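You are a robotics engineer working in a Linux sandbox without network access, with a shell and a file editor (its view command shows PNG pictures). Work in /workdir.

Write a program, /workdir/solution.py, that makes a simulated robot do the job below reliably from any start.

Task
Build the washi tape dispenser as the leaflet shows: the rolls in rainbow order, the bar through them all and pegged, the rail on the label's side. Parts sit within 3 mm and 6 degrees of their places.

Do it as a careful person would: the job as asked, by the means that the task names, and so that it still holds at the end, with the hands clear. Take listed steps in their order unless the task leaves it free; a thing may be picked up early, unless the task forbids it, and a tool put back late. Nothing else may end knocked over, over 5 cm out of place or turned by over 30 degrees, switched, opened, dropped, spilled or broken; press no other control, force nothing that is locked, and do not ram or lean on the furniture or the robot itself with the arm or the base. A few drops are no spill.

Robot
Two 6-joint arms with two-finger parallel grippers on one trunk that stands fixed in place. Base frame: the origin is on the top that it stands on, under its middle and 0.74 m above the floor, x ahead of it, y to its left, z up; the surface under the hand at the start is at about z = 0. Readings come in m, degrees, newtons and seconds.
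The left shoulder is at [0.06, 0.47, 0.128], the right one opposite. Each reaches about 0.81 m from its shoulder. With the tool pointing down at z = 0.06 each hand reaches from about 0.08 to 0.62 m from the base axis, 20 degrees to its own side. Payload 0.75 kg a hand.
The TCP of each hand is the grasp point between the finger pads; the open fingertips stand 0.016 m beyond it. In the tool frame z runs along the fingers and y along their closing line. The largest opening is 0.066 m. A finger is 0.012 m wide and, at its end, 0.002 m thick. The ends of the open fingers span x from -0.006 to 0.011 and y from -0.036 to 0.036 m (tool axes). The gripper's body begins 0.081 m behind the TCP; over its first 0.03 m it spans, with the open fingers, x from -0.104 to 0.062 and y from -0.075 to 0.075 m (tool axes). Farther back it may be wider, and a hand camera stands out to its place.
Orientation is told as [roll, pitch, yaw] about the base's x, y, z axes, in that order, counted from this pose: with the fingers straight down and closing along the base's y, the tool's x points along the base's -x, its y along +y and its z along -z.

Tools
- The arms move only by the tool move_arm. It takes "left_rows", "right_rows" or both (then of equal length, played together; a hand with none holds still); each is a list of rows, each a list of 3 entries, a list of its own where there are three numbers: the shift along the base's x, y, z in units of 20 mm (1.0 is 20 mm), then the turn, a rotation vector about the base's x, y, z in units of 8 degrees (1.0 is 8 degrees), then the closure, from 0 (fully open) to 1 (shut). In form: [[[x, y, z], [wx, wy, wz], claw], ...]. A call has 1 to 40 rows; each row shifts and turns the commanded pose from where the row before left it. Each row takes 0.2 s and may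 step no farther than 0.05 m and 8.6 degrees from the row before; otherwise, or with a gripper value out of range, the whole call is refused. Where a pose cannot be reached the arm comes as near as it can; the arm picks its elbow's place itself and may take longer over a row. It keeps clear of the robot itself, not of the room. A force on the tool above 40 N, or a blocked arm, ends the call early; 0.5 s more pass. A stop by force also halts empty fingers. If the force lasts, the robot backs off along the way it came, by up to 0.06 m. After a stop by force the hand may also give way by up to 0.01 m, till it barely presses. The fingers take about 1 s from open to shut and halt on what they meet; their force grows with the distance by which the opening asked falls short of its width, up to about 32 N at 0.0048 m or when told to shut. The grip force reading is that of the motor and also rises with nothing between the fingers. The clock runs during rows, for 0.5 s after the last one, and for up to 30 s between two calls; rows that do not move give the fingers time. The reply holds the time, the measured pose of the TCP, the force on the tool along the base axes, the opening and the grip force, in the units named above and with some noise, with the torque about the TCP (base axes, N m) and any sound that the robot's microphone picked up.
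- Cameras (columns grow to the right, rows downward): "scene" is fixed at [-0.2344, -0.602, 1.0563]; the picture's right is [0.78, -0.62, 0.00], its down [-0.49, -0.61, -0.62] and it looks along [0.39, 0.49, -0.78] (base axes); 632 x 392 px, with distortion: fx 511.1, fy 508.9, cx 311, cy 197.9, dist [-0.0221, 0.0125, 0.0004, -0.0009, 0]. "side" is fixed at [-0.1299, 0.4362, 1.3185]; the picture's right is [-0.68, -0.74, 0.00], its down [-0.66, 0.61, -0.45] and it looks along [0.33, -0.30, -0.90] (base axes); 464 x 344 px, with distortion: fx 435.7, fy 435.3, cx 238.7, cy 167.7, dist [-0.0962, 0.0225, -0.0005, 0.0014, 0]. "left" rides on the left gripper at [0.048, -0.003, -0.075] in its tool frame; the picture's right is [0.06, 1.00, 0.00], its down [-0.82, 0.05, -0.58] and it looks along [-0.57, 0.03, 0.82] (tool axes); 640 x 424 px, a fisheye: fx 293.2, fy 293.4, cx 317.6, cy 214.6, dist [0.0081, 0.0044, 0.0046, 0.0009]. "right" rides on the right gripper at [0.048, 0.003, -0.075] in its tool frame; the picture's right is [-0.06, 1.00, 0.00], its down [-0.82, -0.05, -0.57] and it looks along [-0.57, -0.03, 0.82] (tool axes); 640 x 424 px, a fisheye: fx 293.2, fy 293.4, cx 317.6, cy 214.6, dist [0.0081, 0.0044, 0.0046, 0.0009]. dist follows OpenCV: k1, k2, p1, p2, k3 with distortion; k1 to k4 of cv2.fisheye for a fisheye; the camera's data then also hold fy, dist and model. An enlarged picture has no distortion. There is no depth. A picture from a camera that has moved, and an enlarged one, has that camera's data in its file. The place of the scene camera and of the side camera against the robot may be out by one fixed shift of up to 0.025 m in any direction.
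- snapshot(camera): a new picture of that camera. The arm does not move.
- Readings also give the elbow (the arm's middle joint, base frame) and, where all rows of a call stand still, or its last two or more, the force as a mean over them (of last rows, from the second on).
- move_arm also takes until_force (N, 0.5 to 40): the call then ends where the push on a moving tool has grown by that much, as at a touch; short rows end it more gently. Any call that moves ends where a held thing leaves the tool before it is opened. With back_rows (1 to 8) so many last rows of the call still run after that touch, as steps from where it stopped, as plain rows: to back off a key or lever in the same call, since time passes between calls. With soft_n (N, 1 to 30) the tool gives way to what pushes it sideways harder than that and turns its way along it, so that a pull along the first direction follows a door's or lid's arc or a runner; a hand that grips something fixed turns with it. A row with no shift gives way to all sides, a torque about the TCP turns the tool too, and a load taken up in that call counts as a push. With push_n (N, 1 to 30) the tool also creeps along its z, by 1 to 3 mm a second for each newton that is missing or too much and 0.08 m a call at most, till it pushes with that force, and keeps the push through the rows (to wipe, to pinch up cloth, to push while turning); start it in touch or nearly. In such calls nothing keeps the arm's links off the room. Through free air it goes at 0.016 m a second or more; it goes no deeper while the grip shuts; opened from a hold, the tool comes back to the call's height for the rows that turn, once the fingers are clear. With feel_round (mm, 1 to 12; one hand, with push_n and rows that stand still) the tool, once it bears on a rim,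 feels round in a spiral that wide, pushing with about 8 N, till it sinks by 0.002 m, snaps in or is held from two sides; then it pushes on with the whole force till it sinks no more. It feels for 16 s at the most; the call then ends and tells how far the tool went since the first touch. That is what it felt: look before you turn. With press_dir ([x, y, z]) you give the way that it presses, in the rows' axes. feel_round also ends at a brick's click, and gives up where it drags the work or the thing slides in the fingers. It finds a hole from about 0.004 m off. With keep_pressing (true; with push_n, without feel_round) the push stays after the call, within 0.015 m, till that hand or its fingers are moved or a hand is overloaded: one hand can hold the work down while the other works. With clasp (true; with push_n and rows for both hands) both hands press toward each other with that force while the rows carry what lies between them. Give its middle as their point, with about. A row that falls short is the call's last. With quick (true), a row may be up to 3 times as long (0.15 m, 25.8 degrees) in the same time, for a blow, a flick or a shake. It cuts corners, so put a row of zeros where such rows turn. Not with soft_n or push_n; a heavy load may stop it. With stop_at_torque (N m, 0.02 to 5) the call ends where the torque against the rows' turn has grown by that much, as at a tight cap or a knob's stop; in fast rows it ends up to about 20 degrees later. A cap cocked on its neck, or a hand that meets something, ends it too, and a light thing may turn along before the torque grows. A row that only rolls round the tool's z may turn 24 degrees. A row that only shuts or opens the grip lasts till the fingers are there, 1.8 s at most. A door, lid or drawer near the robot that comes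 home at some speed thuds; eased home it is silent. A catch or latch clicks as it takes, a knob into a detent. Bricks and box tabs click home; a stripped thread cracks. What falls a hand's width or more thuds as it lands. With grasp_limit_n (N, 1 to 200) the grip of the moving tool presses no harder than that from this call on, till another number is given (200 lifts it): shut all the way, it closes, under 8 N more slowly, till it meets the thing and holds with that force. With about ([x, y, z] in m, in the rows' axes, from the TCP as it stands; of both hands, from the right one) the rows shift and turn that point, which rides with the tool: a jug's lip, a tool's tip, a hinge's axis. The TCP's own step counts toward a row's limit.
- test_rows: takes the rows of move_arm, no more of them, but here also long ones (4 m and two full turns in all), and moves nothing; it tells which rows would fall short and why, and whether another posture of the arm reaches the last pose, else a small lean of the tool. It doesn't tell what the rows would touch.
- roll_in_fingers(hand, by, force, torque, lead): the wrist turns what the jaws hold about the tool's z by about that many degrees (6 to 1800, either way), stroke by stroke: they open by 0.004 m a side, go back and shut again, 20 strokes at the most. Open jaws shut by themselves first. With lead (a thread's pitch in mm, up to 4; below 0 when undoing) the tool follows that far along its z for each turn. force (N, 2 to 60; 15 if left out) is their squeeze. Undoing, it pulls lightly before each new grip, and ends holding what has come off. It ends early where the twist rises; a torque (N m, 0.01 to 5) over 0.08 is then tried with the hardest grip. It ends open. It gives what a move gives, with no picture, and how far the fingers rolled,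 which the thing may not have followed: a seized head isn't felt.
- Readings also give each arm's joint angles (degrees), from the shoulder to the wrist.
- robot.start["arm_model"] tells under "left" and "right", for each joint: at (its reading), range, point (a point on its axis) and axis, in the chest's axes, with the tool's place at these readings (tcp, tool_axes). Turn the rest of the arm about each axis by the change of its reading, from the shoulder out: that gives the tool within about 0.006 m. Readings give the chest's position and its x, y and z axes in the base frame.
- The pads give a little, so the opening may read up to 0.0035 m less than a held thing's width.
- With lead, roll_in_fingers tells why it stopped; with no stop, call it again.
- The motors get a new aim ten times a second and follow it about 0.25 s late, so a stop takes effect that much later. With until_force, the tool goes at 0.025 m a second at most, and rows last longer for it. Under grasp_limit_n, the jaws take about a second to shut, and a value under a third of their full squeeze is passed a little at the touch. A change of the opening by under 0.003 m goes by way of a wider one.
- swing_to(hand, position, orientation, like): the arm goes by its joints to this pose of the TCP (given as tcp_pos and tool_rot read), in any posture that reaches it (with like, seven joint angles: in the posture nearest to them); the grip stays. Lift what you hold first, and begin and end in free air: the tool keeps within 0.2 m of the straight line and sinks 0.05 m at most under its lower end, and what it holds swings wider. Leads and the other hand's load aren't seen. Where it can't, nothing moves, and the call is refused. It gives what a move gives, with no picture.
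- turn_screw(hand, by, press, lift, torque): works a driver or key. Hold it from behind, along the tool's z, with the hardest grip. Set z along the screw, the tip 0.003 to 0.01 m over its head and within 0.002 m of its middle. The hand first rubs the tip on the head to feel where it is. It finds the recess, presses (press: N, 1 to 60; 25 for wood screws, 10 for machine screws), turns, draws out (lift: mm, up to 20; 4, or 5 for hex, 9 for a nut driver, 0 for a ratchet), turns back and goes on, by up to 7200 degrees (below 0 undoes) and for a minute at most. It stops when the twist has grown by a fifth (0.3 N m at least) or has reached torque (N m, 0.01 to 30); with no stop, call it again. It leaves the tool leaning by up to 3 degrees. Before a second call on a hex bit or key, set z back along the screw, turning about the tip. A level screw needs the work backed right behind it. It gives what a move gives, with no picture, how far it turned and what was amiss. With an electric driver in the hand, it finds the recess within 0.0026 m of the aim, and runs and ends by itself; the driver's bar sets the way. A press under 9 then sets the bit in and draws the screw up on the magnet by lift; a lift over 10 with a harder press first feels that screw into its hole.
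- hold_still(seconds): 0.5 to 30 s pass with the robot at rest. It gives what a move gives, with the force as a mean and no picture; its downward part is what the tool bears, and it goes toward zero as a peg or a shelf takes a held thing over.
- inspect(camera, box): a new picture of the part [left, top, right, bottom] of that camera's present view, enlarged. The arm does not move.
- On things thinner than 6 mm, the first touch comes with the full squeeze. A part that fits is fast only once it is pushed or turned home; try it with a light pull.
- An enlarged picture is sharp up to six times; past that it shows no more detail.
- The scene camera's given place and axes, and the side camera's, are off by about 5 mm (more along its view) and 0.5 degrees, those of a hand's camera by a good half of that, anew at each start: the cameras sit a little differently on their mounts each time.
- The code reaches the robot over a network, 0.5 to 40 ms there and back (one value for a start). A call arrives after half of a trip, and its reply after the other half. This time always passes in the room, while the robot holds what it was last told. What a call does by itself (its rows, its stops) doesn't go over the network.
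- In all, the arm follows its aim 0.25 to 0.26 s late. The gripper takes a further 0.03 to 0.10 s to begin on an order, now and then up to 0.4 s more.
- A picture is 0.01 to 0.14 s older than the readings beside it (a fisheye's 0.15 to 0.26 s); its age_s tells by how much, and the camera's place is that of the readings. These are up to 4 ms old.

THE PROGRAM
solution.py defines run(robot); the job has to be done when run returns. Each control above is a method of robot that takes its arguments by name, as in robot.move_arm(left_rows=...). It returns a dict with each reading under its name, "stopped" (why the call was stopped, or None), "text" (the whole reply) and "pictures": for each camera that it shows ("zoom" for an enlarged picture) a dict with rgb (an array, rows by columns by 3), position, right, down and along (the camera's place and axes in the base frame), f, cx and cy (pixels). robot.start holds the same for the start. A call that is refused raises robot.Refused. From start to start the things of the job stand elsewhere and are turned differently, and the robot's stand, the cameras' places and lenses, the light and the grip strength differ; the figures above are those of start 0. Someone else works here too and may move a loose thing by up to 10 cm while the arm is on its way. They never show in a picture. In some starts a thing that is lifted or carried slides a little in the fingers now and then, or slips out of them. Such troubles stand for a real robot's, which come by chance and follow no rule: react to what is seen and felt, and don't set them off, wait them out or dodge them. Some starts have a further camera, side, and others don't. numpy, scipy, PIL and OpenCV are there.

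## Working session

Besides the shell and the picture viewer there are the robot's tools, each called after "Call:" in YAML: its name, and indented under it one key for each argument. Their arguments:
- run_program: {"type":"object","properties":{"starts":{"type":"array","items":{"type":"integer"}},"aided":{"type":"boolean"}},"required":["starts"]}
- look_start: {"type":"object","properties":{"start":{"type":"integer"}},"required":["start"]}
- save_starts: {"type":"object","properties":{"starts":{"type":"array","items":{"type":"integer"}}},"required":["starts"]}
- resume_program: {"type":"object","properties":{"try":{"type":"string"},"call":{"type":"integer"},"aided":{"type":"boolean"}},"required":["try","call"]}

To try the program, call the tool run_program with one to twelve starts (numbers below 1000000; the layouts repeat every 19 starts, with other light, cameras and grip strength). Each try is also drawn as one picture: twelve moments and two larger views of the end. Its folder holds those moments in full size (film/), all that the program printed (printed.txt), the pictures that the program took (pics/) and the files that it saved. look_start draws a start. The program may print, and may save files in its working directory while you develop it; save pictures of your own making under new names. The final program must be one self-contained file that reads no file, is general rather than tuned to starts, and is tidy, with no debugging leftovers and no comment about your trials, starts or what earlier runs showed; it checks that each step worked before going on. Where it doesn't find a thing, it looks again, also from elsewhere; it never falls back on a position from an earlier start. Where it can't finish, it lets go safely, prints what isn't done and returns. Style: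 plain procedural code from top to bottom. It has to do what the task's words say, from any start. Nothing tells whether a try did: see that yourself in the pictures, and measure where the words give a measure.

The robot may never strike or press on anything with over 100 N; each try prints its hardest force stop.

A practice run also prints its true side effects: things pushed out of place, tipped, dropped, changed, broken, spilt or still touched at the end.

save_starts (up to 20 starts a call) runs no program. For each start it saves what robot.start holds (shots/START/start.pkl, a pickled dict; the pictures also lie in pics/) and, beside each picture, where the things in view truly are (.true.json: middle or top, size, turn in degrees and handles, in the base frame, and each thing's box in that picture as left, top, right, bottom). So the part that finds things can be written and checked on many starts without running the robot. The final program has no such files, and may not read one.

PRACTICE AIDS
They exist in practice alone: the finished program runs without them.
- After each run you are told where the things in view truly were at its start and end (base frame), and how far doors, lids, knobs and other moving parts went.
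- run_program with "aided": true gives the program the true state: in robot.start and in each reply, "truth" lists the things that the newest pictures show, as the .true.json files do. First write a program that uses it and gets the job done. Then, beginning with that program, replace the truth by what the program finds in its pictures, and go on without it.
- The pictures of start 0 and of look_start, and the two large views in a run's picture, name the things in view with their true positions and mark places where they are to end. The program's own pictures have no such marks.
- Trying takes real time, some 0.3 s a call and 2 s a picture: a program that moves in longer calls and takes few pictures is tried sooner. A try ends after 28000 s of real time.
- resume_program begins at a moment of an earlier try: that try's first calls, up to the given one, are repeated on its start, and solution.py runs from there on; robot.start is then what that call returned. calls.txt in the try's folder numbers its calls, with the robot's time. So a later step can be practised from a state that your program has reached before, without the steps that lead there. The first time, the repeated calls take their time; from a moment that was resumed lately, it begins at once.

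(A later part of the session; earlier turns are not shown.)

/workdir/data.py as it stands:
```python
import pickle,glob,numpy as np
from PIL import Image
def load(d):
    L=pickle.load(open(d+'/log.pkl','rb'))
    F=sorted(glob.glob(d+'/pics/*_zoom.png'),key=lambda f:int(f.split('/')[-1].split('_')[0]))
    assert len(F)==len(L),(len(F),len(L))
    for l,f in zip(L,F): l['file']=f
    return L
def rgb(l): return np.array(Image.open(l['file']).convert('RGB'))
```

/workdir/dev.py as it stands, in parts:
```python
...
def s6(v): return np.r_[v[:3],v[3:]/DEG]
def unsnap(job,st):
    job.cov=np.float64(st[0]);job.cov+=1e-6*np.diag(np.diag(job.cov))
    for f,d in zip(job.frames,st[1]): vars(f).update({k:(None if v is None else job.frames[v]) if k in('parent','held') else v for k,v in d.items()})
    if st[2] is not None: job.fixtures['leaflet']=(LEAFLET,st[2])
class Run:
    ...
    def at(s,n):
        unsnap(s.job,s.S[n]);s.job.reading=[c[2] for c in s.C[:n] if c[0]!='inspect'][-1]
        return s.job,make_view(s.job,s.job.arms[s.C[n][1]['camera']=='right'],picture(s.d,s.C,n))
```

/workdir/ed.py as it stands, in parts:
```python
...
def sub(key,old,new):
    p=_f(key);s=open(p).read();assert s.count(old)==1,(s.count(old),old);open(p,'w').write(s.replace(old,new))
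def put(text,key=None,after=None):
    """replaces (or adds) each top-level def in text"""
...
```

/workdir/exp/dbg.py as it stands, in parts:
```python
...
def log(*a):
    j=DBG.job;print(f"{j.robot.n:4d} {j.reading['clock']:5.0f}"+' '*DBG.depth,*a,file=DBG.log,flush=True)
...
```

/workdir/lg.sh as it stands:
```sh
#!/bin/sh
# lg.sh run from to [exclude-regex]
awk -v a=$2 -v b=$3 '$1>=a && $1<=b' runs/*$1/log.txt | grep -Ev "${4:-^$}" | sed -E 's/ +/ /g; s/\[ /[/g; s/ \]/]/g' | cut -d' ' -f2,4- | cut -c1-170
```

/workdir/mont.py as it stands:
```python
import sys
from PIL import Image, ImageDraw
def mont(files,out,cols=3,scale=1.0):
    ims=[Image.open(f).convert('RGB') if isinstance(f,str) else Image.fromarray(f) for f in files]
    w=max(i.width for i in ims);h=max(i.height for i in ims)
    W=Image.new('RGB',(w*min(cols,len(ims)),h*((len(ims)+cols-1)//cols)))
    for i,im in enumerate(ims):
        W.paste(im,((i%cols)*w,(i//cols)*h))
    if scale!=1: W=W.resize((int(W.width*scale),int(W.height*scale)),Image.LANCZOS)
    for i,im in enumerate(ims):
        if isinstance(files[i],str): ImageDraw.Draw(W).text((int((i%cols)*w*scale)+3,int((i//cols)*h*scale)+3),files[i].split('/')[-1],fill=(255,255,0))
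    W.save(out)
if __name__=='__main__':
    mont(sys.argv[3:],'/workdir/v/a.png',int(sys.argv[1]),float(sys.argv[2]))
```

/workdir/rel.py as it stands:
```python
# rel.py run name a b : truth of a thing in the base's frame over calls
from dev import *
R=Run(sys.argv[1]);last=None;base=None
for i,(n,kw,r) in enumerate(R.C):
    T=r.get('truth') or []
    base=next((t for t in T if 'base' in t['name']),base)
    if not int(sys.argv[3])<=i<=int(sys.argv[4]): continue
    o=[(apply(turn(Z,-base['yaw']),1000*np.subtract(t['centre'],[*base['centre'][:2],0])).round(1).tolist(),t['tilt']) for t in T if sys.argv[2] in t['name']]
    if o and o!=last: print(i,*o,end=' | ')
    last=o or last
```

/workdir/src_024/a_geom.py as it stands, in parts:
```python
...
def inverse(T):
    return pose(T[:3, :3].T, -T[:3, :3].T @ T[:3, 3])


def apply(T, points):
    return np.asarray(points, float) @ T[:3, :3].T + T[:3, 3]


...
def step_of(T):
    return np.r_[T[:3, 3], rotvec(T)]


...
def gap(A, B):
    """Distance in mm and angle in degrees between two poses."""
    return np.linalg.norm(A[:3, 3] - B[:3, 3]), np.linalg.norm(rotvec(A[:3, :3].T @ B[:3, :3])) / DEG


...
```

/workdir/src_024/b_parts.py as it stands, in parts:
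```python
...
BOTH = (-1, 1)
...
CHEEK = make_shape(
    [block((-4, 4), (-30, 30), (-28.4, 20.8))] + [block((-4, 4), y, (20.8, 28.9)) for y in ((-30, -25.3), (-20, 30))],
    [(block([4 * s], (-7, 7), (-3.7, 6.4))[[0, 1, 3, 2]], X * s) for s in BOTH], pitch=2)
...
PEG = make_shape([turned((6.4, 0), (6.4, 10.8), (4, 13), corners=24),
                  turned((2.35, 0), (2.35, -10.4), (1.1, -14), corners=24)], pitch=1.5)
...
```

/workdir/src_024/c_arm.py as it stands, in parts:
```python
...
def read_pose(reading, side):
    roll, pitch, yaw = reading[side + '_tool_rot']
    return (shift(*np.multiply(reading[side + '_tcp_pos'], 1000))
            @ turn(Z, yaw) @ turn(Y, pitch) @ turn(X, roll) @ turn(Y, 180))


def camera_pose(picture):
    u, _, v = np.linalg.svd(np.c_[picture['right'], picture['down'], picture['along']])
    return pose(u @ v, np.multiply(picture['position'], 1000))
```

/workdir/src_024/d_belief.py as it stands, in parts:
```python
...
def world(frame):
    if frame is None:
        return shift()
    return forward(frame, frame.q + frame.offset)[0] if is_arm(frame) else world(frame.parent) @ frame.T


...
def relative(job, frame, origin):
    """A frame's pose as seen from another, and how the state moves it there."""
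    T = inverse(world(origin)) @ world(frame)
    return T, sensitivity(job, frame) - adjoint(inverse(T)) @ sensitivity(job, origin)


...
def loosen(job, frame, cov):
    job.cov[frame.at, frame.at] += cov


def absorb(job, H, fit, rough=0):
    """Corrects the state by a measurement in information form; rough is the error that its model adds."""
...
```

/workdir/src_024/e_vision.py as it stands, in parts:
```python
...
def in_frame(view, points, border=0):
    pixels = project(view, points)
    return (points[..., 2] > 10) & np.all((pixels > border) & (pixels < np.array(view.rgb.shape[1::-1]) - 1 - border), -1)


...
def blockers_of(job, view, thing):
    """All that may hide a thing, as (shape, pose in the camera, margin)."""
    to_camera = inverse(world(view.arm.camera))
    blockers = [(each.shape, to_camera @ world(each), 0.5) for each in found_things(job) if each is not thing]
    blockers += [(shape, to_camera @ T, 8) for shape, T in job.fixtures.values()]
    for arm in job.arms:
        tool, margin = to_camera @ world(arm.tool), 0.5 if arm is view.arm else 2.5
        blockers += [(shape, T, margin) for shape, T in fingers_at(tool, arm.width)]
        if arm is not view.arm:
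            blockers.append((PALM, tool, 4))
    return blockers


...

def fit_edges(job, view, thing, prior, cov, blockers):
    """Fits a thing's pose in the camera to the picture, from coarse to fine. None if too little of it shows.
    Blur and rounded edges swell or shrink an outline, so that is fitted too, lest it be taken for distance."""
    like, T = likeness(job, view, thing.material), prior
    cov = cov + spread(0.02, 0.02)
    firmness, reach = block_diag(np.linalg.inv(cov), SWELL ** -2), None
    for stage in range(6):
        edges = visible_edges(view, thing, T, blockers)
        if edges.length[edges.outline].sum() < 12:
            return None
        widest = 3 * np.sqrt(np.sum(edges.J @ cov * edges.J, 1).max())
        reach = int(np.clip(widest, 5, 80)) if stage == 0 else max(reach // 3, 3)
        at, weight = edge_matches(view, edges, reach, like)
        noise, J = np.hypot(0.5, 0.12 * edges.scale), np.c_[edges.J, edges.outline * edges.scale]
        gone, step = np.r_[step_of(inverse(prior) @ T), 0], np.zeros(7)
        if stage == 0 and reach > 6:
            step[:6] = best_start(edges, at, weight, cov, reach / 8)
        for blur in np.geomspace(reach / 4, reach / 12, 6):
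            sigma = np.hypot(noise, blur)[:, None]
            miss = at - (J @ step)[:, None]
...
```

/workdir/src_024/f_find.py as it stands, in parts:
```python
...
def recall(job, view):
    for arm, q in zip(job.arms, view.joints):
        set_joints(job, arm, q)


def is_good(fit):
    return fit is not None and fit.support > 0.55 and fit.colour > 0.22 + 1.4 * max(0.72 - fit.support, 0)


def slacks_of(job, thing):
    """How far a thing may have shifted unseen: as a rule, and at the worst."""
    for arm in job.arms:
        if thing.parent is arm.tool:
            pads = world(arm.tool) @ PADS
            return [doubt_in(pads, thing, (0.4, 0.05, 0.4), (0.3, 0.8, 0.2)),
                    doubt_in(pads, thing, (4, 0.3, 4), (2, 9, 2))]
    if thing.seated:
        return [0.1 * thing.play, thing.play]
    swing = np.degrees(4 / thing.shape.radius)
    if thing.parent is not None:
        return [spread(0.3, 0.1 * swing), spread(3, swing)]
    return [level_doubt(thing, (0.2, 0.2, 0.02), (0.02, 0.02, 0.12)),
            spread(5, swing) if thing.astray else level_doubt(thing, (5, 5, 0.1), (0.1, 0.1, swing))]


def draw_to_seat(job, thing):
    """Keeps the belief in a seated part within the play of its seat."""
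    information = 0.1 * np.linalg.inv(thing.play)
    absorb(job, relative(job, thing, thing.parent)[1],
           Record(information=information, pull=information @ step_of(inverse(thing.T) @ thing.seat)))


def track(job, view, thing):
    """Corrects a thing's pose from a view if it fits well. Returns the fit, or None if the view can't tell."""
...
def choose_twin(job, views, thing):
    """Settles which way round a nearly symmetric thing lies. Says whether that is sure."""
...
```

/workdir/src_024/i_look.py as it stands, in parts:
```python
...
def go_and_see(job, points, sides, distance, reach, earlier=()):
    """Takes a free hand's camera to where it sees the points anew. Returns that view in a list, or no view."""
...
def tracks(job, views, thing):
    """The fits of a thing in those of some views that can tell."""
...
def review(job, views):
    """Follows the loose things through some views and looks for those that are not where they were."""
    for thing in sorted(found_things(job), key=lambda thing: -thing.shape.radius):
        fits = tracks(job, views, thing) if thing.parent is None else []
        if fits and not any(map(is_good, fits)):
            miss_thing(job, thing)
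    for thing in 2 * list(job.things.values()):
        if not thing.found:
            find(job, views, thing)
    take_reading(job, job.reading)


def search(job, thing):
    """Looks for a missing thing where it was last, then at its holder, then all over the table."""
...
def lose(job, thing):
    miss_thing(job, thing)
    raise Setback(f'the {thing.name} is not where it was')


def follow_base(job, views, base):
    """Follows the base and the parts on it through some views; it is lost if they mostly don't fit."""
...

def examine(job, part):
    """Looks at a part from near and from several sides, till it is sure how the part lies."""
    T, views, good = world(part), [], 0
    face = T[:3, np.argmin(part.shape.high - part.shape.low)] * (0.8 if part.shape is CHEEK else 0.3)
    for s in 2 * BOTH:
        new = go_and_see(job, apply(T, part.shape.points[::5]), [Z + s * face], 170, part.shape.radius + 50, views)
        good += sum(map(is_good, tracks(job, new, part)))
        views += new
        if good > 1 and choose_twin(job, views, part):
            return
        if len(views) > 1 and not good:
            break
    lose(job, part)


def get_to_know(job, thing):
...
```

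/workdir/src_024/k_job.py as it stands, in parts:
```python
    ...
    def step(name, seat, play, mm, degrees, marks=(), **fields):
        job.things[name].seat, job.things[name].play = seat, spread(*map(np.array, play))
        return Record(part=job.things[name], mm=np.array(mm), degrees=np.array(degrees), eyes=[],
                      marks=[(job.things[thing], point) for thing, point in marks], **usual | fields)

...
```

View /workdir/v/a.png

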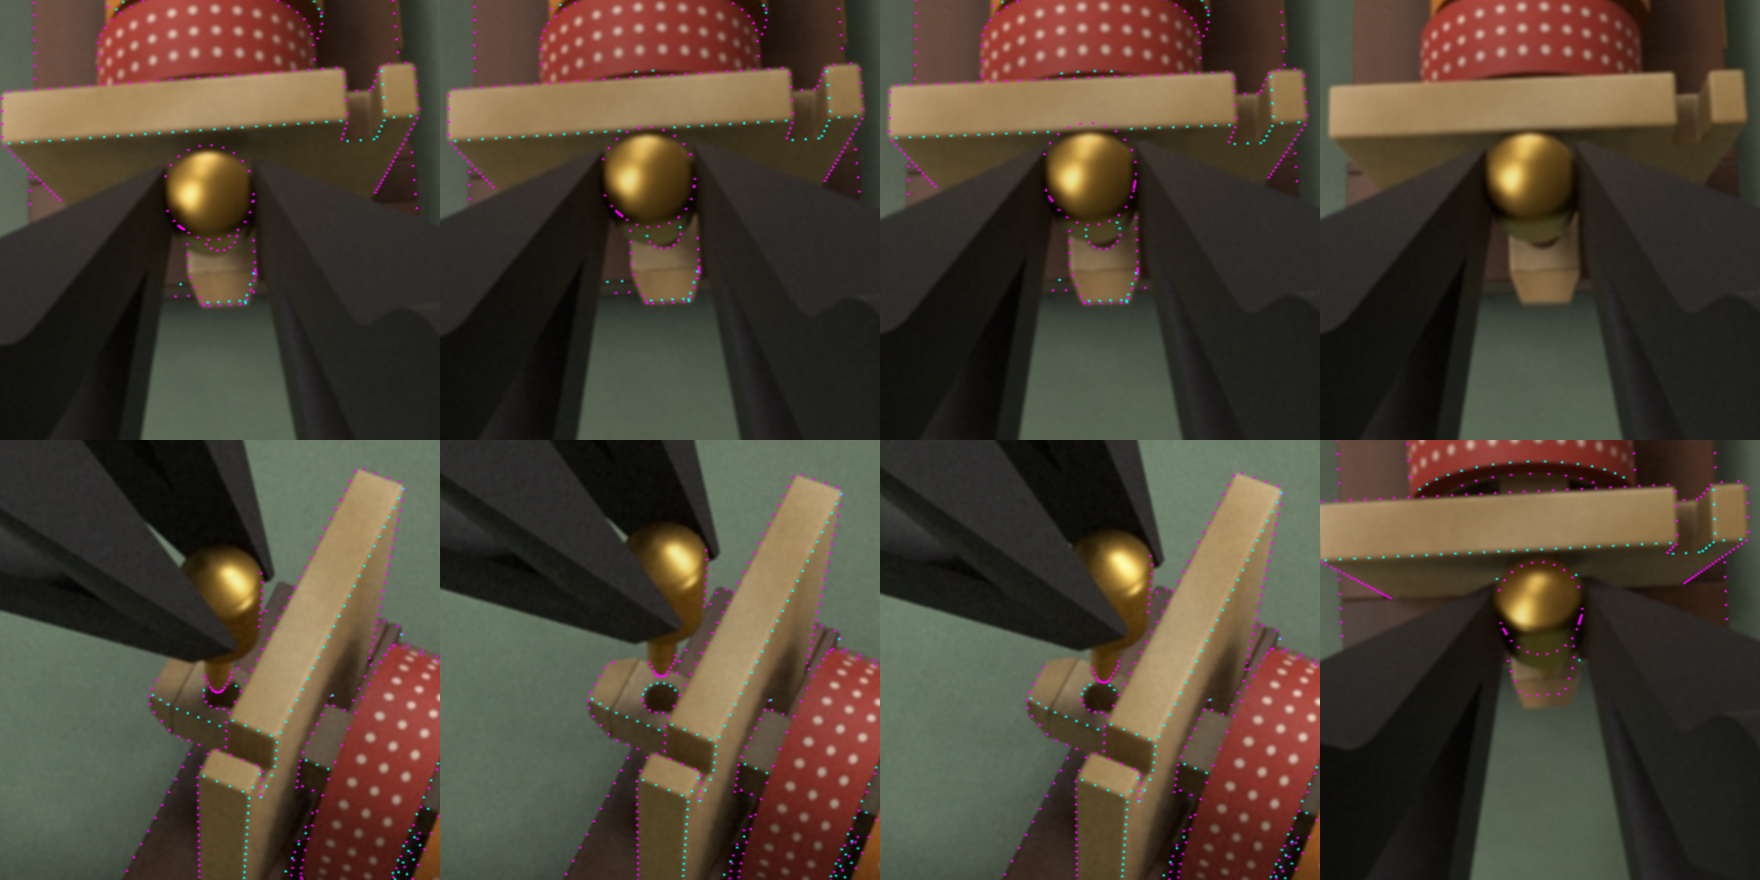

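```bash
cd /workdir && cat zm.py | head -30; for s in 61 62 66; do grep -h "see first peg" runs/024_start$s/log.txt | head -4 | cut -c1-90 | tr -s ' '; done
```

```text
# zm.py run n:thing:x,y,z:halfmm ... : crops round a point of a thing (prefix o = overlay)
from dev import *
ims=[];cols=3;size=440;gain=1
for a in sys.argv[1:]:
    if 'start' in a: R=Run(a);continue
    if a[0]=='c': cols=int(a[1:]);continue
    if a[0]=='s': size=int(a[1:]);continue
    if a[0]=='g': gain=float(a[1:]);continue
    n,name,p,h=a.lstrip('o').split(':');job,v=R.at(int(n))
    th=next(t for k,t in job.things.items() if k.startswith(name.replace('_',' ')))
    for t in sorted(found_things(job),key=lambda t:-t.shape.radius):
        if 'holder' not in t.name and 'rest' not in t.name: track(job,v,t)
    P=apply(relative(job,th,v.arm.camera)[0],list(map(float,p.split(','))));x,y=project(v,P);k=size/2/(float(h)*v.f/P[2])
    k=min(k,9);im=draw_edges(job,v,None if a[0]=='o' else [],k,gain=gain);ims.append(cv2.getRectSubPix(im,(size,size),(x*k,y*k)))
mont(ims,'/workdir/v/a.png',cols)
 562 752 see first peg l562:s0.87 c0.86 L79 d0.6/1.6
 565 756 see first peg r565:s0.84 c0.81 L79 d0.6/1.3
 569 764 see first peg l569:s0.90 c0.94 L72 d0.5/0.3
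 572 767 see first peg l572:s0.88 c0.89 L70 d0.5/0.1
 494 640 see first peg r494:s0.86 c0.80 L79 d1.2/1.5
 497 646 see first peg r497:s0.84 c0.87 L79 d0.6/0.5
 501 658 see first peg r501:s0.91 c0.90 L76 d0.9/0.4
 504 661 see first peg r504:s0.90 c0.87 L76 d0.7/0.5
 571 726 see first peg r571:s0.86 c0.83 L75 d0.6/1.1
 574 731 see first peg r574:s0.83 c0.84 L74 d0.3/0.4
 578 747 see first peg r578:s0.89 c0.87 L79 d0.7/0.5
 581 750 see first peg r581:s0.77 c0.78 L75 d0.8/0.3
```

```bash
cd /workdir && ./py zm.py c4 s380 g1.4 024_start61 o569:first_peg:0,0,0:18 o572:first_peg:0,0,0:18 024_start62 o504:first_peg:0,0,0:18 024_start66 o581:first_peg:0,0,0:18 024_start59 o528:first_peg:0,0,0:18 o527:first_peg:0,0,0:18 o583:first_peg:0,0,0:22 o586:first_peg:0,0,0:22
```

```text
(no output)
```

View /workdir/v/a.png

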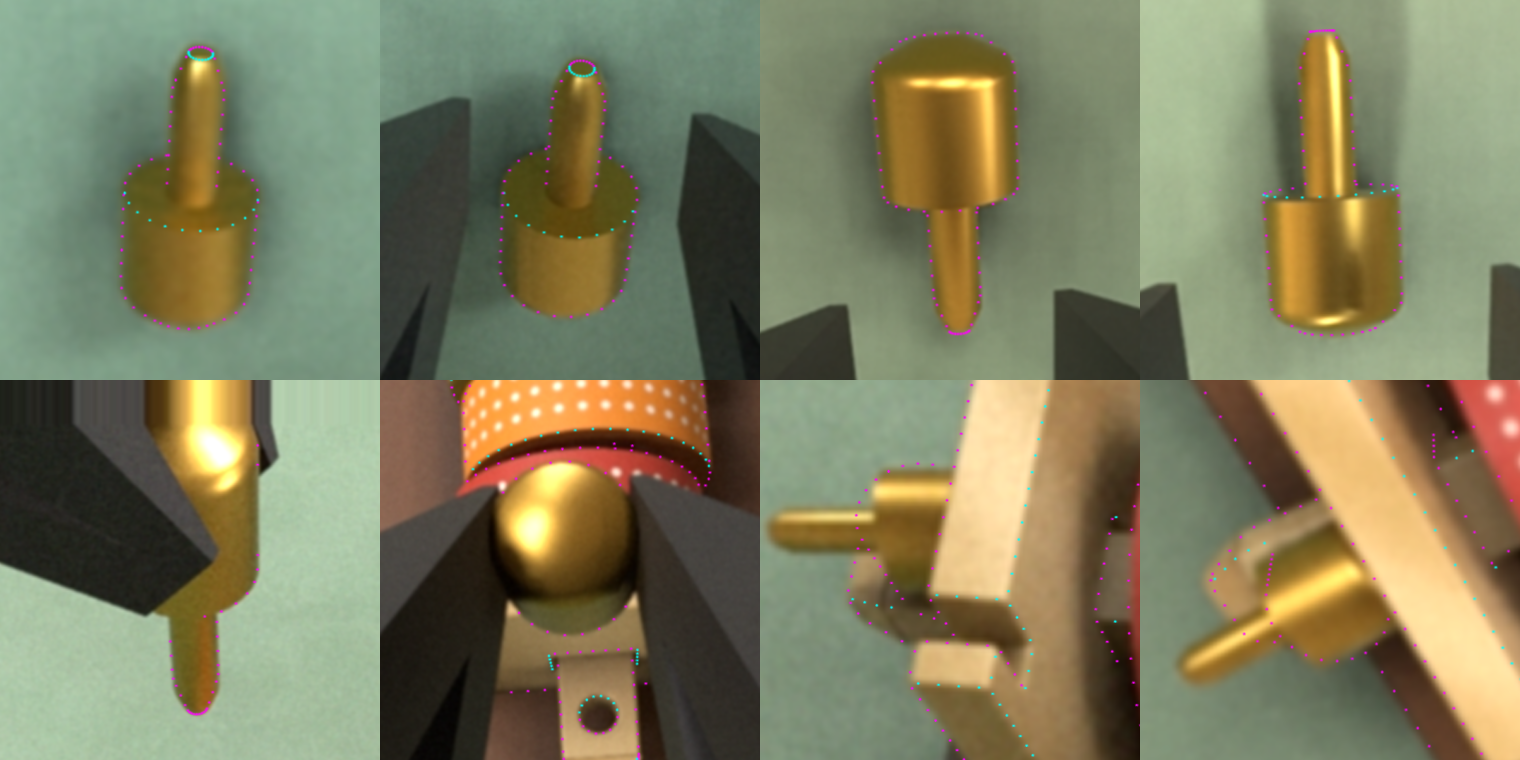

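```bash
cd /workdir && cat > t_seat.py <<'E'
import re,glob,sys,collections,numpy as np
D=collections.defaultdict(list)
for f in sum([sorted(glob.glob(f'runs/{r}_start*/log.txt')) for r in sys.argv[1:]],[]):
    L=open(f).read().split('\n')
    for i,l in enumerate(L):
        if 'look_over ->' in l:
            seen=set()
            for m in L[i-1:i-13:-1]:
                m=re.search(r'see (.*?) ([lr]\d+:.*)',m)
                if not m or m.group(1) in seen: break
                seen.add(m.group(1));s=[float(x) for x in re.findall(r':s([\d.]+)',m.group(2))]
                D[m.group(1).split()[-1]].append((max(s,default=-1),f.split('start')[1][:2]+':'+l.split()[0]))
                if m.group(1)=='first cheek': break
for k,v in D.items(): v.sort();print(k,len(v),'none',sum(x[0]<0 for x in v),[x for x in v if x[0]>=0][:9])
E
./py t_seat.py 024 018
cat > t_pk.py <<'E'
from dev import *
import dev
R=Run('024_start59');fe=dev.fit_edges
def f(*a):
    r=fe(*a)
    if r and a[2].name=='first peg': print('   s%.2f c%.2f L%.0f ev%.1f strain%.0f'%(r.support,r.colour,r.length,r.evidence,r.strain),end='')
    return r
dev.fit_edges=f
for n in (534,535,538,539,543,544,556,557,570,571,574,575):
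    job,v=R.at(n);recall(job,v);print(n,v.arm.side[0],end='');follow_base(job,[v],job.things['base']);track(job,v,job.things['first peg']);print()
E
./py t_pk.py
```

```text
roll 402 none 0 [(0.71, '59:1688'), (0.76, '63:859'), (0.76, '69:806'), (0.77, '45:844'), (0.77, '62:575'), (0.77, '69:806'), (0.78, '66:801'), (0.79, '58:873'), (0.8, '66:744')]
cheek 134 none 0 [(0.81, '69:806'), (0.82, '74:882'), (0.83, '62:575'), (0.83, '74:800'), (0.83, '74:800'), (0.84, '59:586'), (0.84, '60:798'), (0.84, '66:744'), (0.84, '69:480')]
peg 89 none 0 [(0.48, '59:709'), (0.71, '59:586'), (0.84, '69:806'), (0.85, '49:899'), (0.86, '59:1688'), (0.86, '62:665'), (0.88, '69:917'), (0.89, '58:805'), (0.89, '61:742')]
bar 45 none 2 [(0.7, '56:810'), (0.74, '51:684'), (0.74, '57:792'), (0.76, '61:742'), (0.76, '61:795'), (0.77, '49:899'), (0.77, '59:1688'), (0.78, '63:859'), (0.78, '74:882')]
rail 21 none 0 [(0.93, '66:801'), (0.93, '73:829'), (0.94, '39:984'), (0.94, '40:782'), (0.94, '45:844'), (0.94, '46:721'), (0.94, '49:899'), (0.94, '51:684'), (0.94, '52:871')]
base 6 none 0 [(0.72, '69:832'), (0.73, '59:1629'), (0.75, '59:1601'), (0.75, '60:740'), (0.8, '60:937'), (0.85, '63:784')]
534 r   s0.82 c0.56 L37 ev14.3 strain0   s0.82 c0.83 L35 ev22.7 strain3
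535 l   s0.87 c0.84 L18 ev12.5 strain0
538 r   s0.79 c0.53 L36 ev11.4 strain0   s0.78 c0.80 L34 ev19.4 strain2
539 l   s0.92 c0.86 L18 ev14.0 strain1
543 r   s0.83 c0.56 L33 ev12.9 strain0   s0.81 c0.88 L34 ev23.1 strain2
544 l   s0.91 c0.86 L17 ev12.9 strain0
556 r   s0.81 c0.85 L32 ev20.9 strain5   s0.82 c0.82 L31 ev20.2 strain1
557 l   s0.73 c0.70 L17 ev7.4 strain7
570 r   s0.65 c0.77 L39 ev16.3 strain1   s0.60 c0.78 L37 ev14.3 strain1
571 l
574 r   s0.60 c0.73 L43 ev14.1 strain4   s0.43 c0.57 L41 ev0.2 strain4
575 l
```

```bash
cd /workdir && ./lg.sh 024_start58 164 262 'see base|slide|wiggle [0-9]|see .* holder' | cut -c1-110 | grep -v "^2[3-4][0-9] see" | head -75
```

```text
165 post_watcher -> [-113.4 -26.1 170.2] 
168 see red roll l167:s0.61 c0.97 L125 d3.0/1.9
168 see red roll r168:s0.88 c0.81 L55 d2.1/0.4
168 watch -> [-84.5 0.8 0.1 -1.2 -1. 0.] 
169 pass_gate 17
173 see red roll l172:s0.57 c0.96 L128 d0.7/2.2
173 see red roll r173:s0.93 c0.96 L79 d5.0/4.4
173 watch -> [-27. -1.3 -2.9 0.6 6.3 -0.] 
178 settle -> [0.2 0.3 -1.3 -1.4 0.5 -0.8] 
181 see red roll l180:s0.77 c0.88 L137 d2.1/5.5
181 see red roll r181:s0.92 c0.92 L78 d0.4/3.7
181 watch -> [-19.2 -0. 3. 1. -0.7 0.] 
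186 settle -> [0.2 -0.5 1.1 0.1 0.1 0.1] 
188 wiggle -> 15.4 
191 see red roll l190:s0.79 c0.85 L124 d0.7/3.2
191 see red roll r191:s0.93 c0.93 L66 d0.4/3.0
191 watch -> [-15.6 -0.9 -1.5 -0.1 0.6 -0.] 
192 wiggle -> 15.6 
195 see red roll l194:s0.79 c0.86 L137 d0.6/3.1
195 see red roll r195:s0.93 c0.94 L68 d0.4/3.2
195 watch -> [-15.6 -1.1 -1. -0.1 0.8 -0.] 
195 gives_way -> False 8 15.7 [0. 0. 0.] 
198 post_watcher -> [-101. 107.8 208.6] 
201 see red roll l200:s0.74 c0.85 L137 d0.2/3.0
201 see red roll r201:s0.94 c0.91 L74 d2.2/5.8
201 watch -> [-29. 1. -3.7 -0.3 3.2 -0.] 
203 settle -> [0.1 -0. -1.1 -1.3 -0.6 -0.1] 
206 see red roll l205:s0.78 c0.83 L138 d1.7/5.8
206 see red roll r206:s0.88 c0.79 L74 d0.9/4.0
206 watch -> [-20.1 -0.4 1.9 -0.3 -1. -0.] 
207 settle -> [0.3 -0.2 0. -0.8 -1.1 0.1] 
209 wiggle -> 16.4 
212 see red roll l211:s0.81 c0.83 L139 d0.6/3.5
212 see red roll r212:s0.93 c0.87 L69 d1.9/6.0
212 watch -> [-16.8 0.1 -2.5 0.1 3.5 0.] 
213 wiggle -> 17.4 
216 see red roll l215:s0.84 c0.91 L124 d2.1/6.0
216 see red roll r216:s0.93 c0.85 L66 d3.3/6.5
216 watch -> [-18.3 0.2 -3.2 0. 1.7 0.] 
216 gives_way -> False 8 18.5 [0. 0. 0.] 
220 see red roll l219:s0.75 c0.85 L124 d2.6/6.5
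220 see red roll r220:s0.92 c0.83 L76 d2.6/6.4
220 watch -> [-23.6 1.1 -0.4 0.1 0.1 0.] 
221 settle -> [0.5 0.3 1.8 0.2 -0.2 -0.4] 
224 see red roll l223:s0.78 c0.88 L124 d3.5/6.2
224 see red roll r224:s0.92 c0.80 L79 d3.8/6.4
224 watch -> [-24.4 -1. 0. 0.3 -0.1 0.] 
228 see red roll l227:s0.80 c0.84 L123 d3.3/6.3
228 see red roll r228:-
228 watch -> [-7.1 0.2 1.4 -0.5 -6.2 0.] [True, None] 
228 gives_way -> True 8 7.9 [0. -0.8 0.] 
232 watch -> [0.2 -0.2 1.1 0. 0.5 -0.] [True, None] 
232 gives_way -> True 0 -0.1 [0. -0.8 0.] 
237 watch -> [0.1 -1. -0.7 0.1 0.4 -0.] 
237 mount -> DONE red roll [8s]
237 mount orange roll
237 grip_values -> [0.8 2.3 6.3 4.9 8.9 10.3] 
237 first_grip -> 
238 take_hold left orange roll pad[0. 0. 0.] z[-1. 0. 0.3] y[0. 1. 0.] q[-73.4 -0.5 132.8 3.1 63. 3.8]
246 take_hold -> width 40.8 
249 check_hold -> w40.8 off[-4.8 -0.8 -0.2 -1.1 -9.1 0.2] 
249 fit_in left pad[-1.9 -0.3 4.5] z[0.9 -0.2 0.4] y[-0.2 -1. 0.] q[-71.8 53.7 53.9 22.1 91.8 12.5]
251 post_watcher -> [-265.2 -59.6 147.1] 
254 see orange roll l253:s0.65 c0.84 L124 d0.2/1.1
254 see orange roll r254:s0.94 c0.98 L57 d4.4/9.9
254 watch -> [-91.4 -1.8 3.3 -3.3 -8.6 -0.] 
255 pass_gate 17
259 see orange roll l258:s0.73 c0.82 L123 d2.5/8.1
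259 see orange roll r259:s0.76 c0.64 L83 d0.8/1.4
259 watch -> [-22.8 0.6 -3.9 2. 6.2 -0.] 
```

```bash
cd /workdir && ./py zm.py c3 s440 g1.5 024_start58 o167:red:0,0,0:34 167:red:0,0,0:34 o205:red:0,0,0:34 o206:red:0,0,0:40 o249:orange:0,0,0:34 249:orange:0,0,0:34; ./lg.sh 024_start58 151 166 'see base|see .* holder' | cut -c1-120
```

```text
151 see second cheek l150:s0.93 c0.89 L112 d0.3/0.4
151 see second cheek r151:s0.89 c0.83 L153 d0.2/0.4
151 watch -> [-0.7 0.4 -0.2 0.4 0. 0.4] 
151 mount -> DONE second cheek [5s]
151 mount red roll
151 grip_values -> [0.6 3.3 7.5 4.6 8.6 11.5] 
151 first_grip -> 
152 take_hold left red roll pad[0. 0. 0.] z[-1. 0. 0.3] y[0. 1. 0.] q[-76.3 26.5 99.4 2.5 72.8 2.6]
155 see red roll l155:s0.92 c0.94 L106 d1.6/1.9
155 see green roll l155:s0.94 c0.93 L119 d1.0/0.5
155 see blue roll l155:s0.87 c0.77 L150 d0.5/1.4
156 slide -> [-0.9 0.3 -0.1 0.3 0.2 0.] 
158 see red roll l158:s0.94 c0.96 L142 d0.3/0.9
159 slide -> [0.5 -0.1 -1.7 0.2 0.1 0.2] 
160 take_hold -> width 40.8 
161 slide -> [0.4 -1.6 -0.1 -0.2 0.1 -0.3] 
163 see red roll l163:s0.64 c0.94 L125 d3.5/6.5
163 check_hold -> w40.8 off[-2.8 -0.3 1.4 -0.3 -6.8 0.4] 
163 fit_in left pad[-2.3 0.3 -2.] z[0.9 -0. -0.4] y[0. 1. -0.] q[-59.4 33.4 87.8 -15.8 42.3 -137.6]
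165 post_watcher -> [-113.4 -26.1 170.2] 
```

View /workdir/v/a.png

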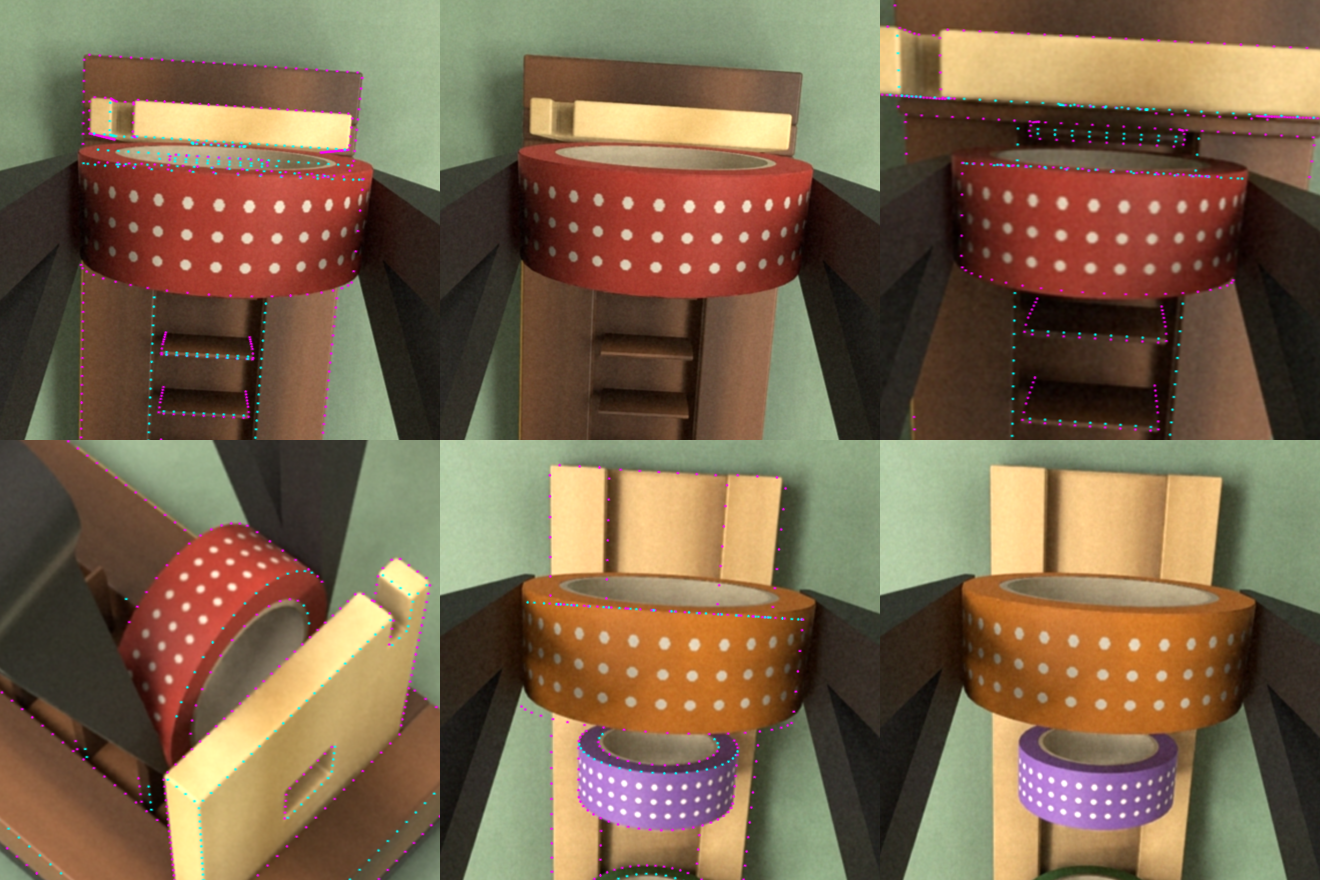

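```bash
cd /workdir && python3 ed.py seat_camera set_joints recall; grep -n "BEND" src/d_belief.py; cat > t_pk.py <<'E'
from dev import *
import dev
R=Run(sys.argv[1]);fe=dev.fit_edges;name=sys.argv[2]
def f(*a):
    r=fe(*a)
    if r and a[2].name==name: print('   s%.2f c%.2f L%.0f ev%.1f strain%.0f'%(r.support,r.colour,r.length,r.evidence,r.strain),s6(step_of(inverse(a[3])@r.T)).round(1),end='')
    return r
dev.fit_edges=f
for n in map(int,sys.argv[3:]):
    job,v=R.at(n);recall(job,v);print(n,v.arm.side[0],end='');track(job,v,job.things[name]);print()
    c=v.arm.camera;print(s6(step_of(inverse(inverse(read_pose(R.C[0][2],v.arm.side))@camera_pose(v.arm.lens))@c.T)),s6(np.sqrt(np.diag(job.cov)[c.at])))
E
./py t_pk.py 024_start58 'red roll' 163; grep -n inspect runs/024_start58/calls.txt | sed -n 17,19p; ./py t_pk.py 024_start58 'red roll' 32 249;  ./py vw.py 024_start58 p163:320,300,200 c3 s600
```

```text
def seat_camera(job, view):
    """Learns how a camera sits on its hand from the fingertips in its picture."""
    shape = make_shape([apply(T, finger.solids[0]) for finger, T in fingers_at(shift(), view.arm.width)], pitch=1)
    shape.edges = shape.edges[shape.edges[:, 2] > -25]
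    T, H = relative(job, view.arm.tool, view.arm.camera)
    fit = fit_edges(job, view, Record(shape=shape, material='black', top_only=False), T, H @ job.cov @ H.T, [])
    if fit is not None and fit.support > 0.7:
        absorb(job, H, fit)
        return True
    return False

def set_joints(job, arm, q):
    """Takes new joint readings; the hand's bend is forgotten as the posture changes."""
    keep = np.exp(-0.004 - np.linalg.norm(q - arm.q) / (60 * DEG))
    at, arm.q = arm.tool.at, q
    arm.tool.T = nudge(keep * step_of(arm.tool.T))
    job.cov[at] *= keep
    job.cov[:, at] *= keep
    job.cov[at, at] += (1 - keep ** 2) * BEND

def recall(job, view):
    for arm, q in zip(job.arms, view.joints):
        set_joints(job, arm, q)

7:BEND = spread(1.0, 0.4)
30:        arm.tool = add_frame(job, BEND, parent=arm, T=shift())
83:    job.cov[at, at] += (1 - keep ** 2) * BEND
163 l   s0.64 c0.94 L125 ev63.4 strain10 [-2.4 -0.3 -2.5 -0.5 -6.5 -0.2]   s0.62 c0.95 L125 ev74.7 strain4 [-3.3 -0.7 -2.9 -0.6 -7.7 -0.5]
[ 0.25  2.79 -4.79 -0.08 -0.34  0.17] [0.21 0.19 0.29 0.1  0.11 0.07]
28:28 16.8 s inspect
29:29 16.9 s inspect
32:32 52.3 s inspect
32 r
[-2.76 -0.03 -1.57  0.1   0.1   0.05] [0.32 0.3  0.35 0.17 0.17 0.07]
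249 l
[ 0.22  2.83 -4.81 -0.07 -0.32  0.17] [0.2  0.18 0.28 0.09 0.11 0.07]
```

View /workdir/v/a.png

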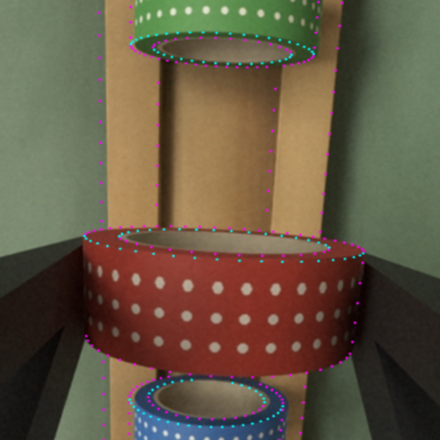

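```bash
cd /workdir && cat > p.py <<'E'
from ed import *
sub('e_','def fit_edges(job, view, thing, prior, cov, blockers):','def fit_edges(job, view, thing, prior, cov, blockers, farthest=80):')
sub('e_','np.clip(widest, 5, 80)','np.clip(widest, 5, farthest)')
sub('e_','''        tool, margin = to_camera @ world(arm.tool), 0.5 if arm is view.arm else 2.5
''','''        tool, margin = to_camera @ world(arm.tool), 0.5 if arm is view.arm else 1.3 if arm.held is thing else 2.5
''')
put('''
def is_better(fit, best):
    """Whether a fit is to be preferred to an earlier one, which stays unless it is poor or strains the belief."""
    if best.strain > 20:
        return fit.evidence > best.evidence - 0.04 * best.length and fit.support > 0.62
    least = best.support + 0.03 if is_good(best) else 0.6
    return fit.evidence > best.evidence + 0.12 * best.length and fit.support > least


def track(job, view, thing):
    """Corrects a thing's pose from a view if it fits well. Returns the fit, or None if the view can't tell."""
    T, H = relative(job, thing, view.arm.camera)
    if not in_frame(view, apply(T, thing.shape.points)).any():
        return None
    blockers, best, (usual, worst) = blockers_of(job, view, thing), None, slacks_of(job, thing)
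    size = thing.shape.radius if thing.parent is None else min(thing.shape.radius, 32)
    for slack, farthest in [(usual, 80)] + [(usual, 12)] * thing.is_part + [(worst, 80)]:
        fit = fit_edges(job, view, thing, T, H @ job.cov @ H.T + slack, blockers, farthest)
        if fit is None or fit.length < max(0.8 * size, 1.3 * np.median(thing.shape.high - thing.shape.low) - 4):
            break
        fit.slack = slack
        best = fit if best is None or is_better(fit, best) else best
        if best.strain < 20 and (is_good(best) and best.support > 0.85 or best.length < 1.5 * size):
            break
    if is_good(best):
        loosen(job, thing, best.slack)
        absorb(job, H, best, thing.rough)
        if thing.seated:
            draw_to_seat(job, thing)
        return best
    return best if best is not None and best.length > 2 * thing.shape.radius else None
''',after='slacks_of')
E
python3 p.py; cat > t_cmp.py <<'E'
# t_cmp.py runs.. : held parts, old track vs new track
from dev import *
import dev
old={}
for f in sorted(glob.glob('/workdir/src_024/*.py')): exec(compile(open(f).read(),f,'exec'),old)
for name in sys.argv[1:]:
    R=Run(name);N=0;out=[]
    for n in sorted(R.S):
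        if not any(d.get('held') for d in R.S[n][1]): continue
        job,v=R.at(n);th=next(a.held for a in job.arms if a.held);res=[]
        for tr in (old['track'],track):
            unsnap(job,R.S[n]);res.append(tr(job,v,th))
        a,b=res;N+=1
        t=lambda f:'-' if f is None else 's%.2f c%.2f L%.0f'%(f.support,f.colour,f.length)
        if (a is None)!=(b is None): out.append(f'{n}{th.name.split()[-1][0]}{"+" if b else "-"}')
        elif a and (np.greater(gap(a.T,b.T),(1.5,3)).any() or is_good(a)!=is_good(b)): out.append(f'\n  {n} {th.name} own{int(v.arm.held is th)} {t(a)} > {t(b)} {np.round(gap(a.T,b.T),1)}')
    print(name,N,*out,flush=True)
E
./py t_cmp.py 024_start58 024_start63 > v/o1 & ./py t_cmp.py 024_start60 024_start67 > v/o2; wait; cat v/o1 v/o2
```

```text
024_start58 210 
  194 red roll own1 s0.79 c0.90 L123 > s0.76 c0.88 L108 [1.6 0.5] 
  219 red roll own1 s0.68 c0.92 L123 > s0.78 c0.56 L145 [2.5 6.7] 
  223 red roll own1 s0.67 c0.91 L124 > s0.72 c0.59 L130 [2.1 6.3] 
  227 red roll own1 s0.83 c0.86 L123 > s0.80 c0.69 L110 [2.1 5.8] 
  254 orange roll own0 s0.94 c0.97 L61 > s0.82 c0.87 L67 [2.  7.7] 
  344 green roll own1 s0.68 c0.78 L124 > s0.89 c0.79 L131 [2.9 6.5] 
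  353 green roll own1 s0.69 c0.97 L125 > s0.83 c0.70 L131 [4.4 7.7] 414r+ 
  431 violet roll own1 s0.65 c0.79 L125 > s0.90 c0.79 L129 [3.  6.9] 
  454 violet roll own1 s0.72 c0.82 L128 > s0.74 c0.51 L119 [5.  8.4] 
  458 violet roll own1 s0.79 c0.88 L119 > s0.79 c0.69 L101 [4.  7.6] 631p+ 
  639 first peg own1 s0.80 c0.85 L45 > s0.84 c0.69 L44 [4.5 1.1] 645p+ 652p+ 677p+ 699p+ 762p+ 774p+ 777p+ 783p+
024_start63 168 341r+ 
  423 blue roll own1 s0.65 c0.73 L127 > s0.86 c0.70 L131 [3.8 7.5] 
  433 blue roll own1 s0.70 c0.90 L125 > s0.82 c0.62 L132 [3.9 8.7] 
  437 blue roll own1 s0.69 c0.90 L125 > s0.81 c0.63 L132 [3.3 8.6] 
  441 blue roll own1 s0.73 c0.87 L125 > s0.77 c0.68 L111 [2.7 8.5] 664p+ 668p+ 704p+
024_start60 211 
  606 first peg own0 s0.70 c0.65 L17 > s0.88 c0.81 L28 [3.2 4.4] 
  610 first peg own0 s0.81 c0.76 L15 > s0.92 c0.81 L27 [2.7 2.7] 618p+ 
  665 first peg own0 s0.72 c0.86 L21 > s0.92 c0.87 L38 [ 2.3 15.5] 787p+
024_start67 192 241r+ 245r+ 
  277 orange roll own1 s0.64 c0.65 L136 > s0.86 c0.63 L146 [3.3 7.8] 659p+ 665p+ 671p+ 674p+ 816p+
```

```bash
cd /workdir && cat > p.py <<'E'
from ed import *
put('''
def is_sure(part, fits):
    """Whether some fit is beyond doubt. A peg needs a closer one, as its head looks much alike however it lies."""
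    return any(is_good(fit) and fit.support > (0.77 if part.shape is PEG else 0.63) for fit in fits)
''',after='is_good')
put('''
def examine(job, part):
    """Looks at a part from near and from several sides, till it is sure how the part lies."""
    T, views, good = world(part), [], []
    face = T[:3, np.argmin(part.shape.high - part.shape.low)] * (0.8 if part.shape is CHEEK else 0.3)
    for s in 2 * BOTH:
        new = go_and_see(job, apply(T, part.shape.points[::5]), [Z + s * face], 170, part.shape.radius + 50, views)
        good += filter(is_good, tracks(job, new, part))
        views += new
        if len(good) > 1 and is_sure(part, good) and choose_twin(job, views, part):
            return
        if len(views) > 1 and not good:
            break
    lose(job, part)
''')
sub('k_',"if fits and not any(map(is_good, fits)):","if fits and not is_sure(step.part, fits):")
E
python3 p.py; ./lg.sh 024_start59 709 830 'see |slide|wiggle [0-9]|grip_val|first_grip|^0 ' | cut -c1-130 | head -60; ./py rel.py 024_start59 peg 709 830 | sed 's/(\[7[^)]*)//g;s/(\[8[^)]*)//g' | cut -c1-900
```

```text
709 look_over -> 
0 cheek True [0.2 -0.3 -0.3 -0.3 -0.2 -0.]
0 cheek True [-0.2 0.6 -0.5 -0.1 -0.4 -0.2]
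0 roll True [0.1 0.9 -0.3 0.8 2.6 -0.]
0 roll True [0.2 -1.1 -0.6 -0.2 -0.4 0.]
0 roll True [0.1 1. -1.1 -0.5 0.2 -0.]
0 roll True [-0. -0.2 0.1 1.2 -0.3 0.]
0 roll True [-0.2 -0.6 0.5 0.2 -0.7 0.]
0 roll True [-0.3 -0.4 0.2 -0.1 -0.9 0.]
0 True [-0.6 -0.5 0.1 -0.2 -0.1 0.2]
0 peg False [2.1 -0. 0.1 0. 0.7 -0.]
0 peg True [-0.1 -0.6 -0.3 0.1 -0. -0.] [3s]
709 mount first peg
716 take_hold right first peg pad[1.2 -1.2 9.5] z[-0.4 0.4 -0.9] y[-0.7 -0.7 0.] q[76.6 18.5 106.6 -0.5 33.8 -25.7]
723 settle -> [-0.4 -0.7 0.6 0.3 0.1 0.2] 
725 settle -> [0.1 -0.5 -0.4 0.7 -0.2 0.6] 
726 take_hold -> width 11.5 
729 check_hold -> w11.5 off[-0.6 -0. -1.2 -0.7 2.4 0.1] 
729 fit_in right pad[-1.6 0. 8.2] z[0.5 -0. -0.8] y[0. 1. -0.] q[66.4 17.8 111.6 40.3 30.9 -68.6]
731 post_watcher -> [143.6 -13.5 366.] 
734 watch -> [-0. -0.3 68.3 0.5 2.6 0.] 
737 settle -> [1. 0.8 0.3 0. 0.7 0.] 
738 pass_gate 14
742 watch -> [-1.3 -0.8 17. -1.2 4.8 -0.] 
746 settle -> [-0.3 -0.4 0.3 -3.9 -0.3 -2.] 
749 watch -> [2. -0.2 18.9 -1.1 6.3 -0.] 
758 settle -> [0.3 -0.4 0.1 -5.3 -2.1 -1.6] 
761 watch -> [0.5 -0.4 18.5 -0.6 8.1 -0.] 
771 settle -> [-0.7 0.5 -0.2 -6.6 -1. -1.8] 
774 watch -> [2.4 0.5 14.4 0.8 8.4 -0.] [True, None] 
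784 settle -> [0.7 -1. -0.3 -8.5 -1.9 -1.1] 
788 watch -> [-1.6 1.9 8. 0.2 -0.6 0.] 
788 gives_way -> True 9 8.1 [0. 0. 0.] 
792 watch -> [-0.6 -1.4 6. -0. 0.5 -0.] [True, None] 
792 gives_way -> True 6 6.1 [0. 0. 0.] 
797 watch -> [5.2 -1. -1. 0.2 -31.8 -0.] 
804 take_hold right first peg pad[1.8 0. 9.5] z[-0.5 0. -0.9] y[0. -1. -0.] q[73. 17.7 108.8 9.9 32.1 161.6]
812 settle -> [-0.9 -0.5 0.1 -1. -2.5 -0.9] 
818 settle -> [-0.7 0.8 -0.4 0.8 0.1 0.1] 
819 take_hold -> width 11.5 
822 check_hold -> w11.5 off[0.8 -0. -0.4 0. -0.7 0.] 
822 fit_in right pad[-0.9 -0. 9.6] z[0.5 0. -0.9] y[0. 1. -0.] q[67.3 18.2 109.5 33.2 33.6 -61.1]
824 post_watcher -> [59. -138.9 127.7] 
827 SETBACK the base is not where it was
709 ([-83.2, 2.6, 48.0], 90)  | 726 ([-83.4, 1.6, 48.0], 89)  | 727 ([-85.1, 3.1, 112.0], 89)  | 728 ([-85.1, 3.1, 113.0], 89)  | 730 ([-86.1, -0.7, 113.0], 75)  | 731 ([-86.1, -0.7, 114.0], 75)  | 735 ([-88.1, -0.2, 87.0], 73)  | 736 ([-88.1, -0.2, 87.0], 72)  | 737 ([-85.4, -2.0, 91.0], 72)  | 739 ([-87.1, -0.5, 63.0], 73)  | 743 ([-85.6, 1.2, 64.0], 72)  | 744 ([-84.6, 0.9, 64.0], 72)  | 745 ([-85.6, 1.2, 64.0], 72)  | 746 ([-84.9, -0.0, 65.0], 72)  | 750 ([-85.6, 1.2, 65.0], 72)  | 752 ([-86.8, 0.5, 65.0], 72)  | 753 ([-85.6, 1.2, 65.0], 72)  | 754 ([-85.9, 0.2, 65.0], 72)  | 757 ([-85.6, 1.2, 65.0], 72)  | 758 ([-85.9, 0.2, 65.0], 71)  | 759 ([-86.1, -0.7, 65.0], 71)  | 762 ([-84.9, -0.0, 61.0], 71)  | 763 ([-84.6, 0.9, 61.0], 71)  | 764 ([-85.6, 1.2, 61.0], 71)  | 765 ([-84.9, -0.0, 59.0], 71)  | 766 ([-85.9, 0.2, 59.0], 71)  | 768 ([-85.9, 0.2, 62.0], 71)  | 769 ([-83.9, -0.3, 62.
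```

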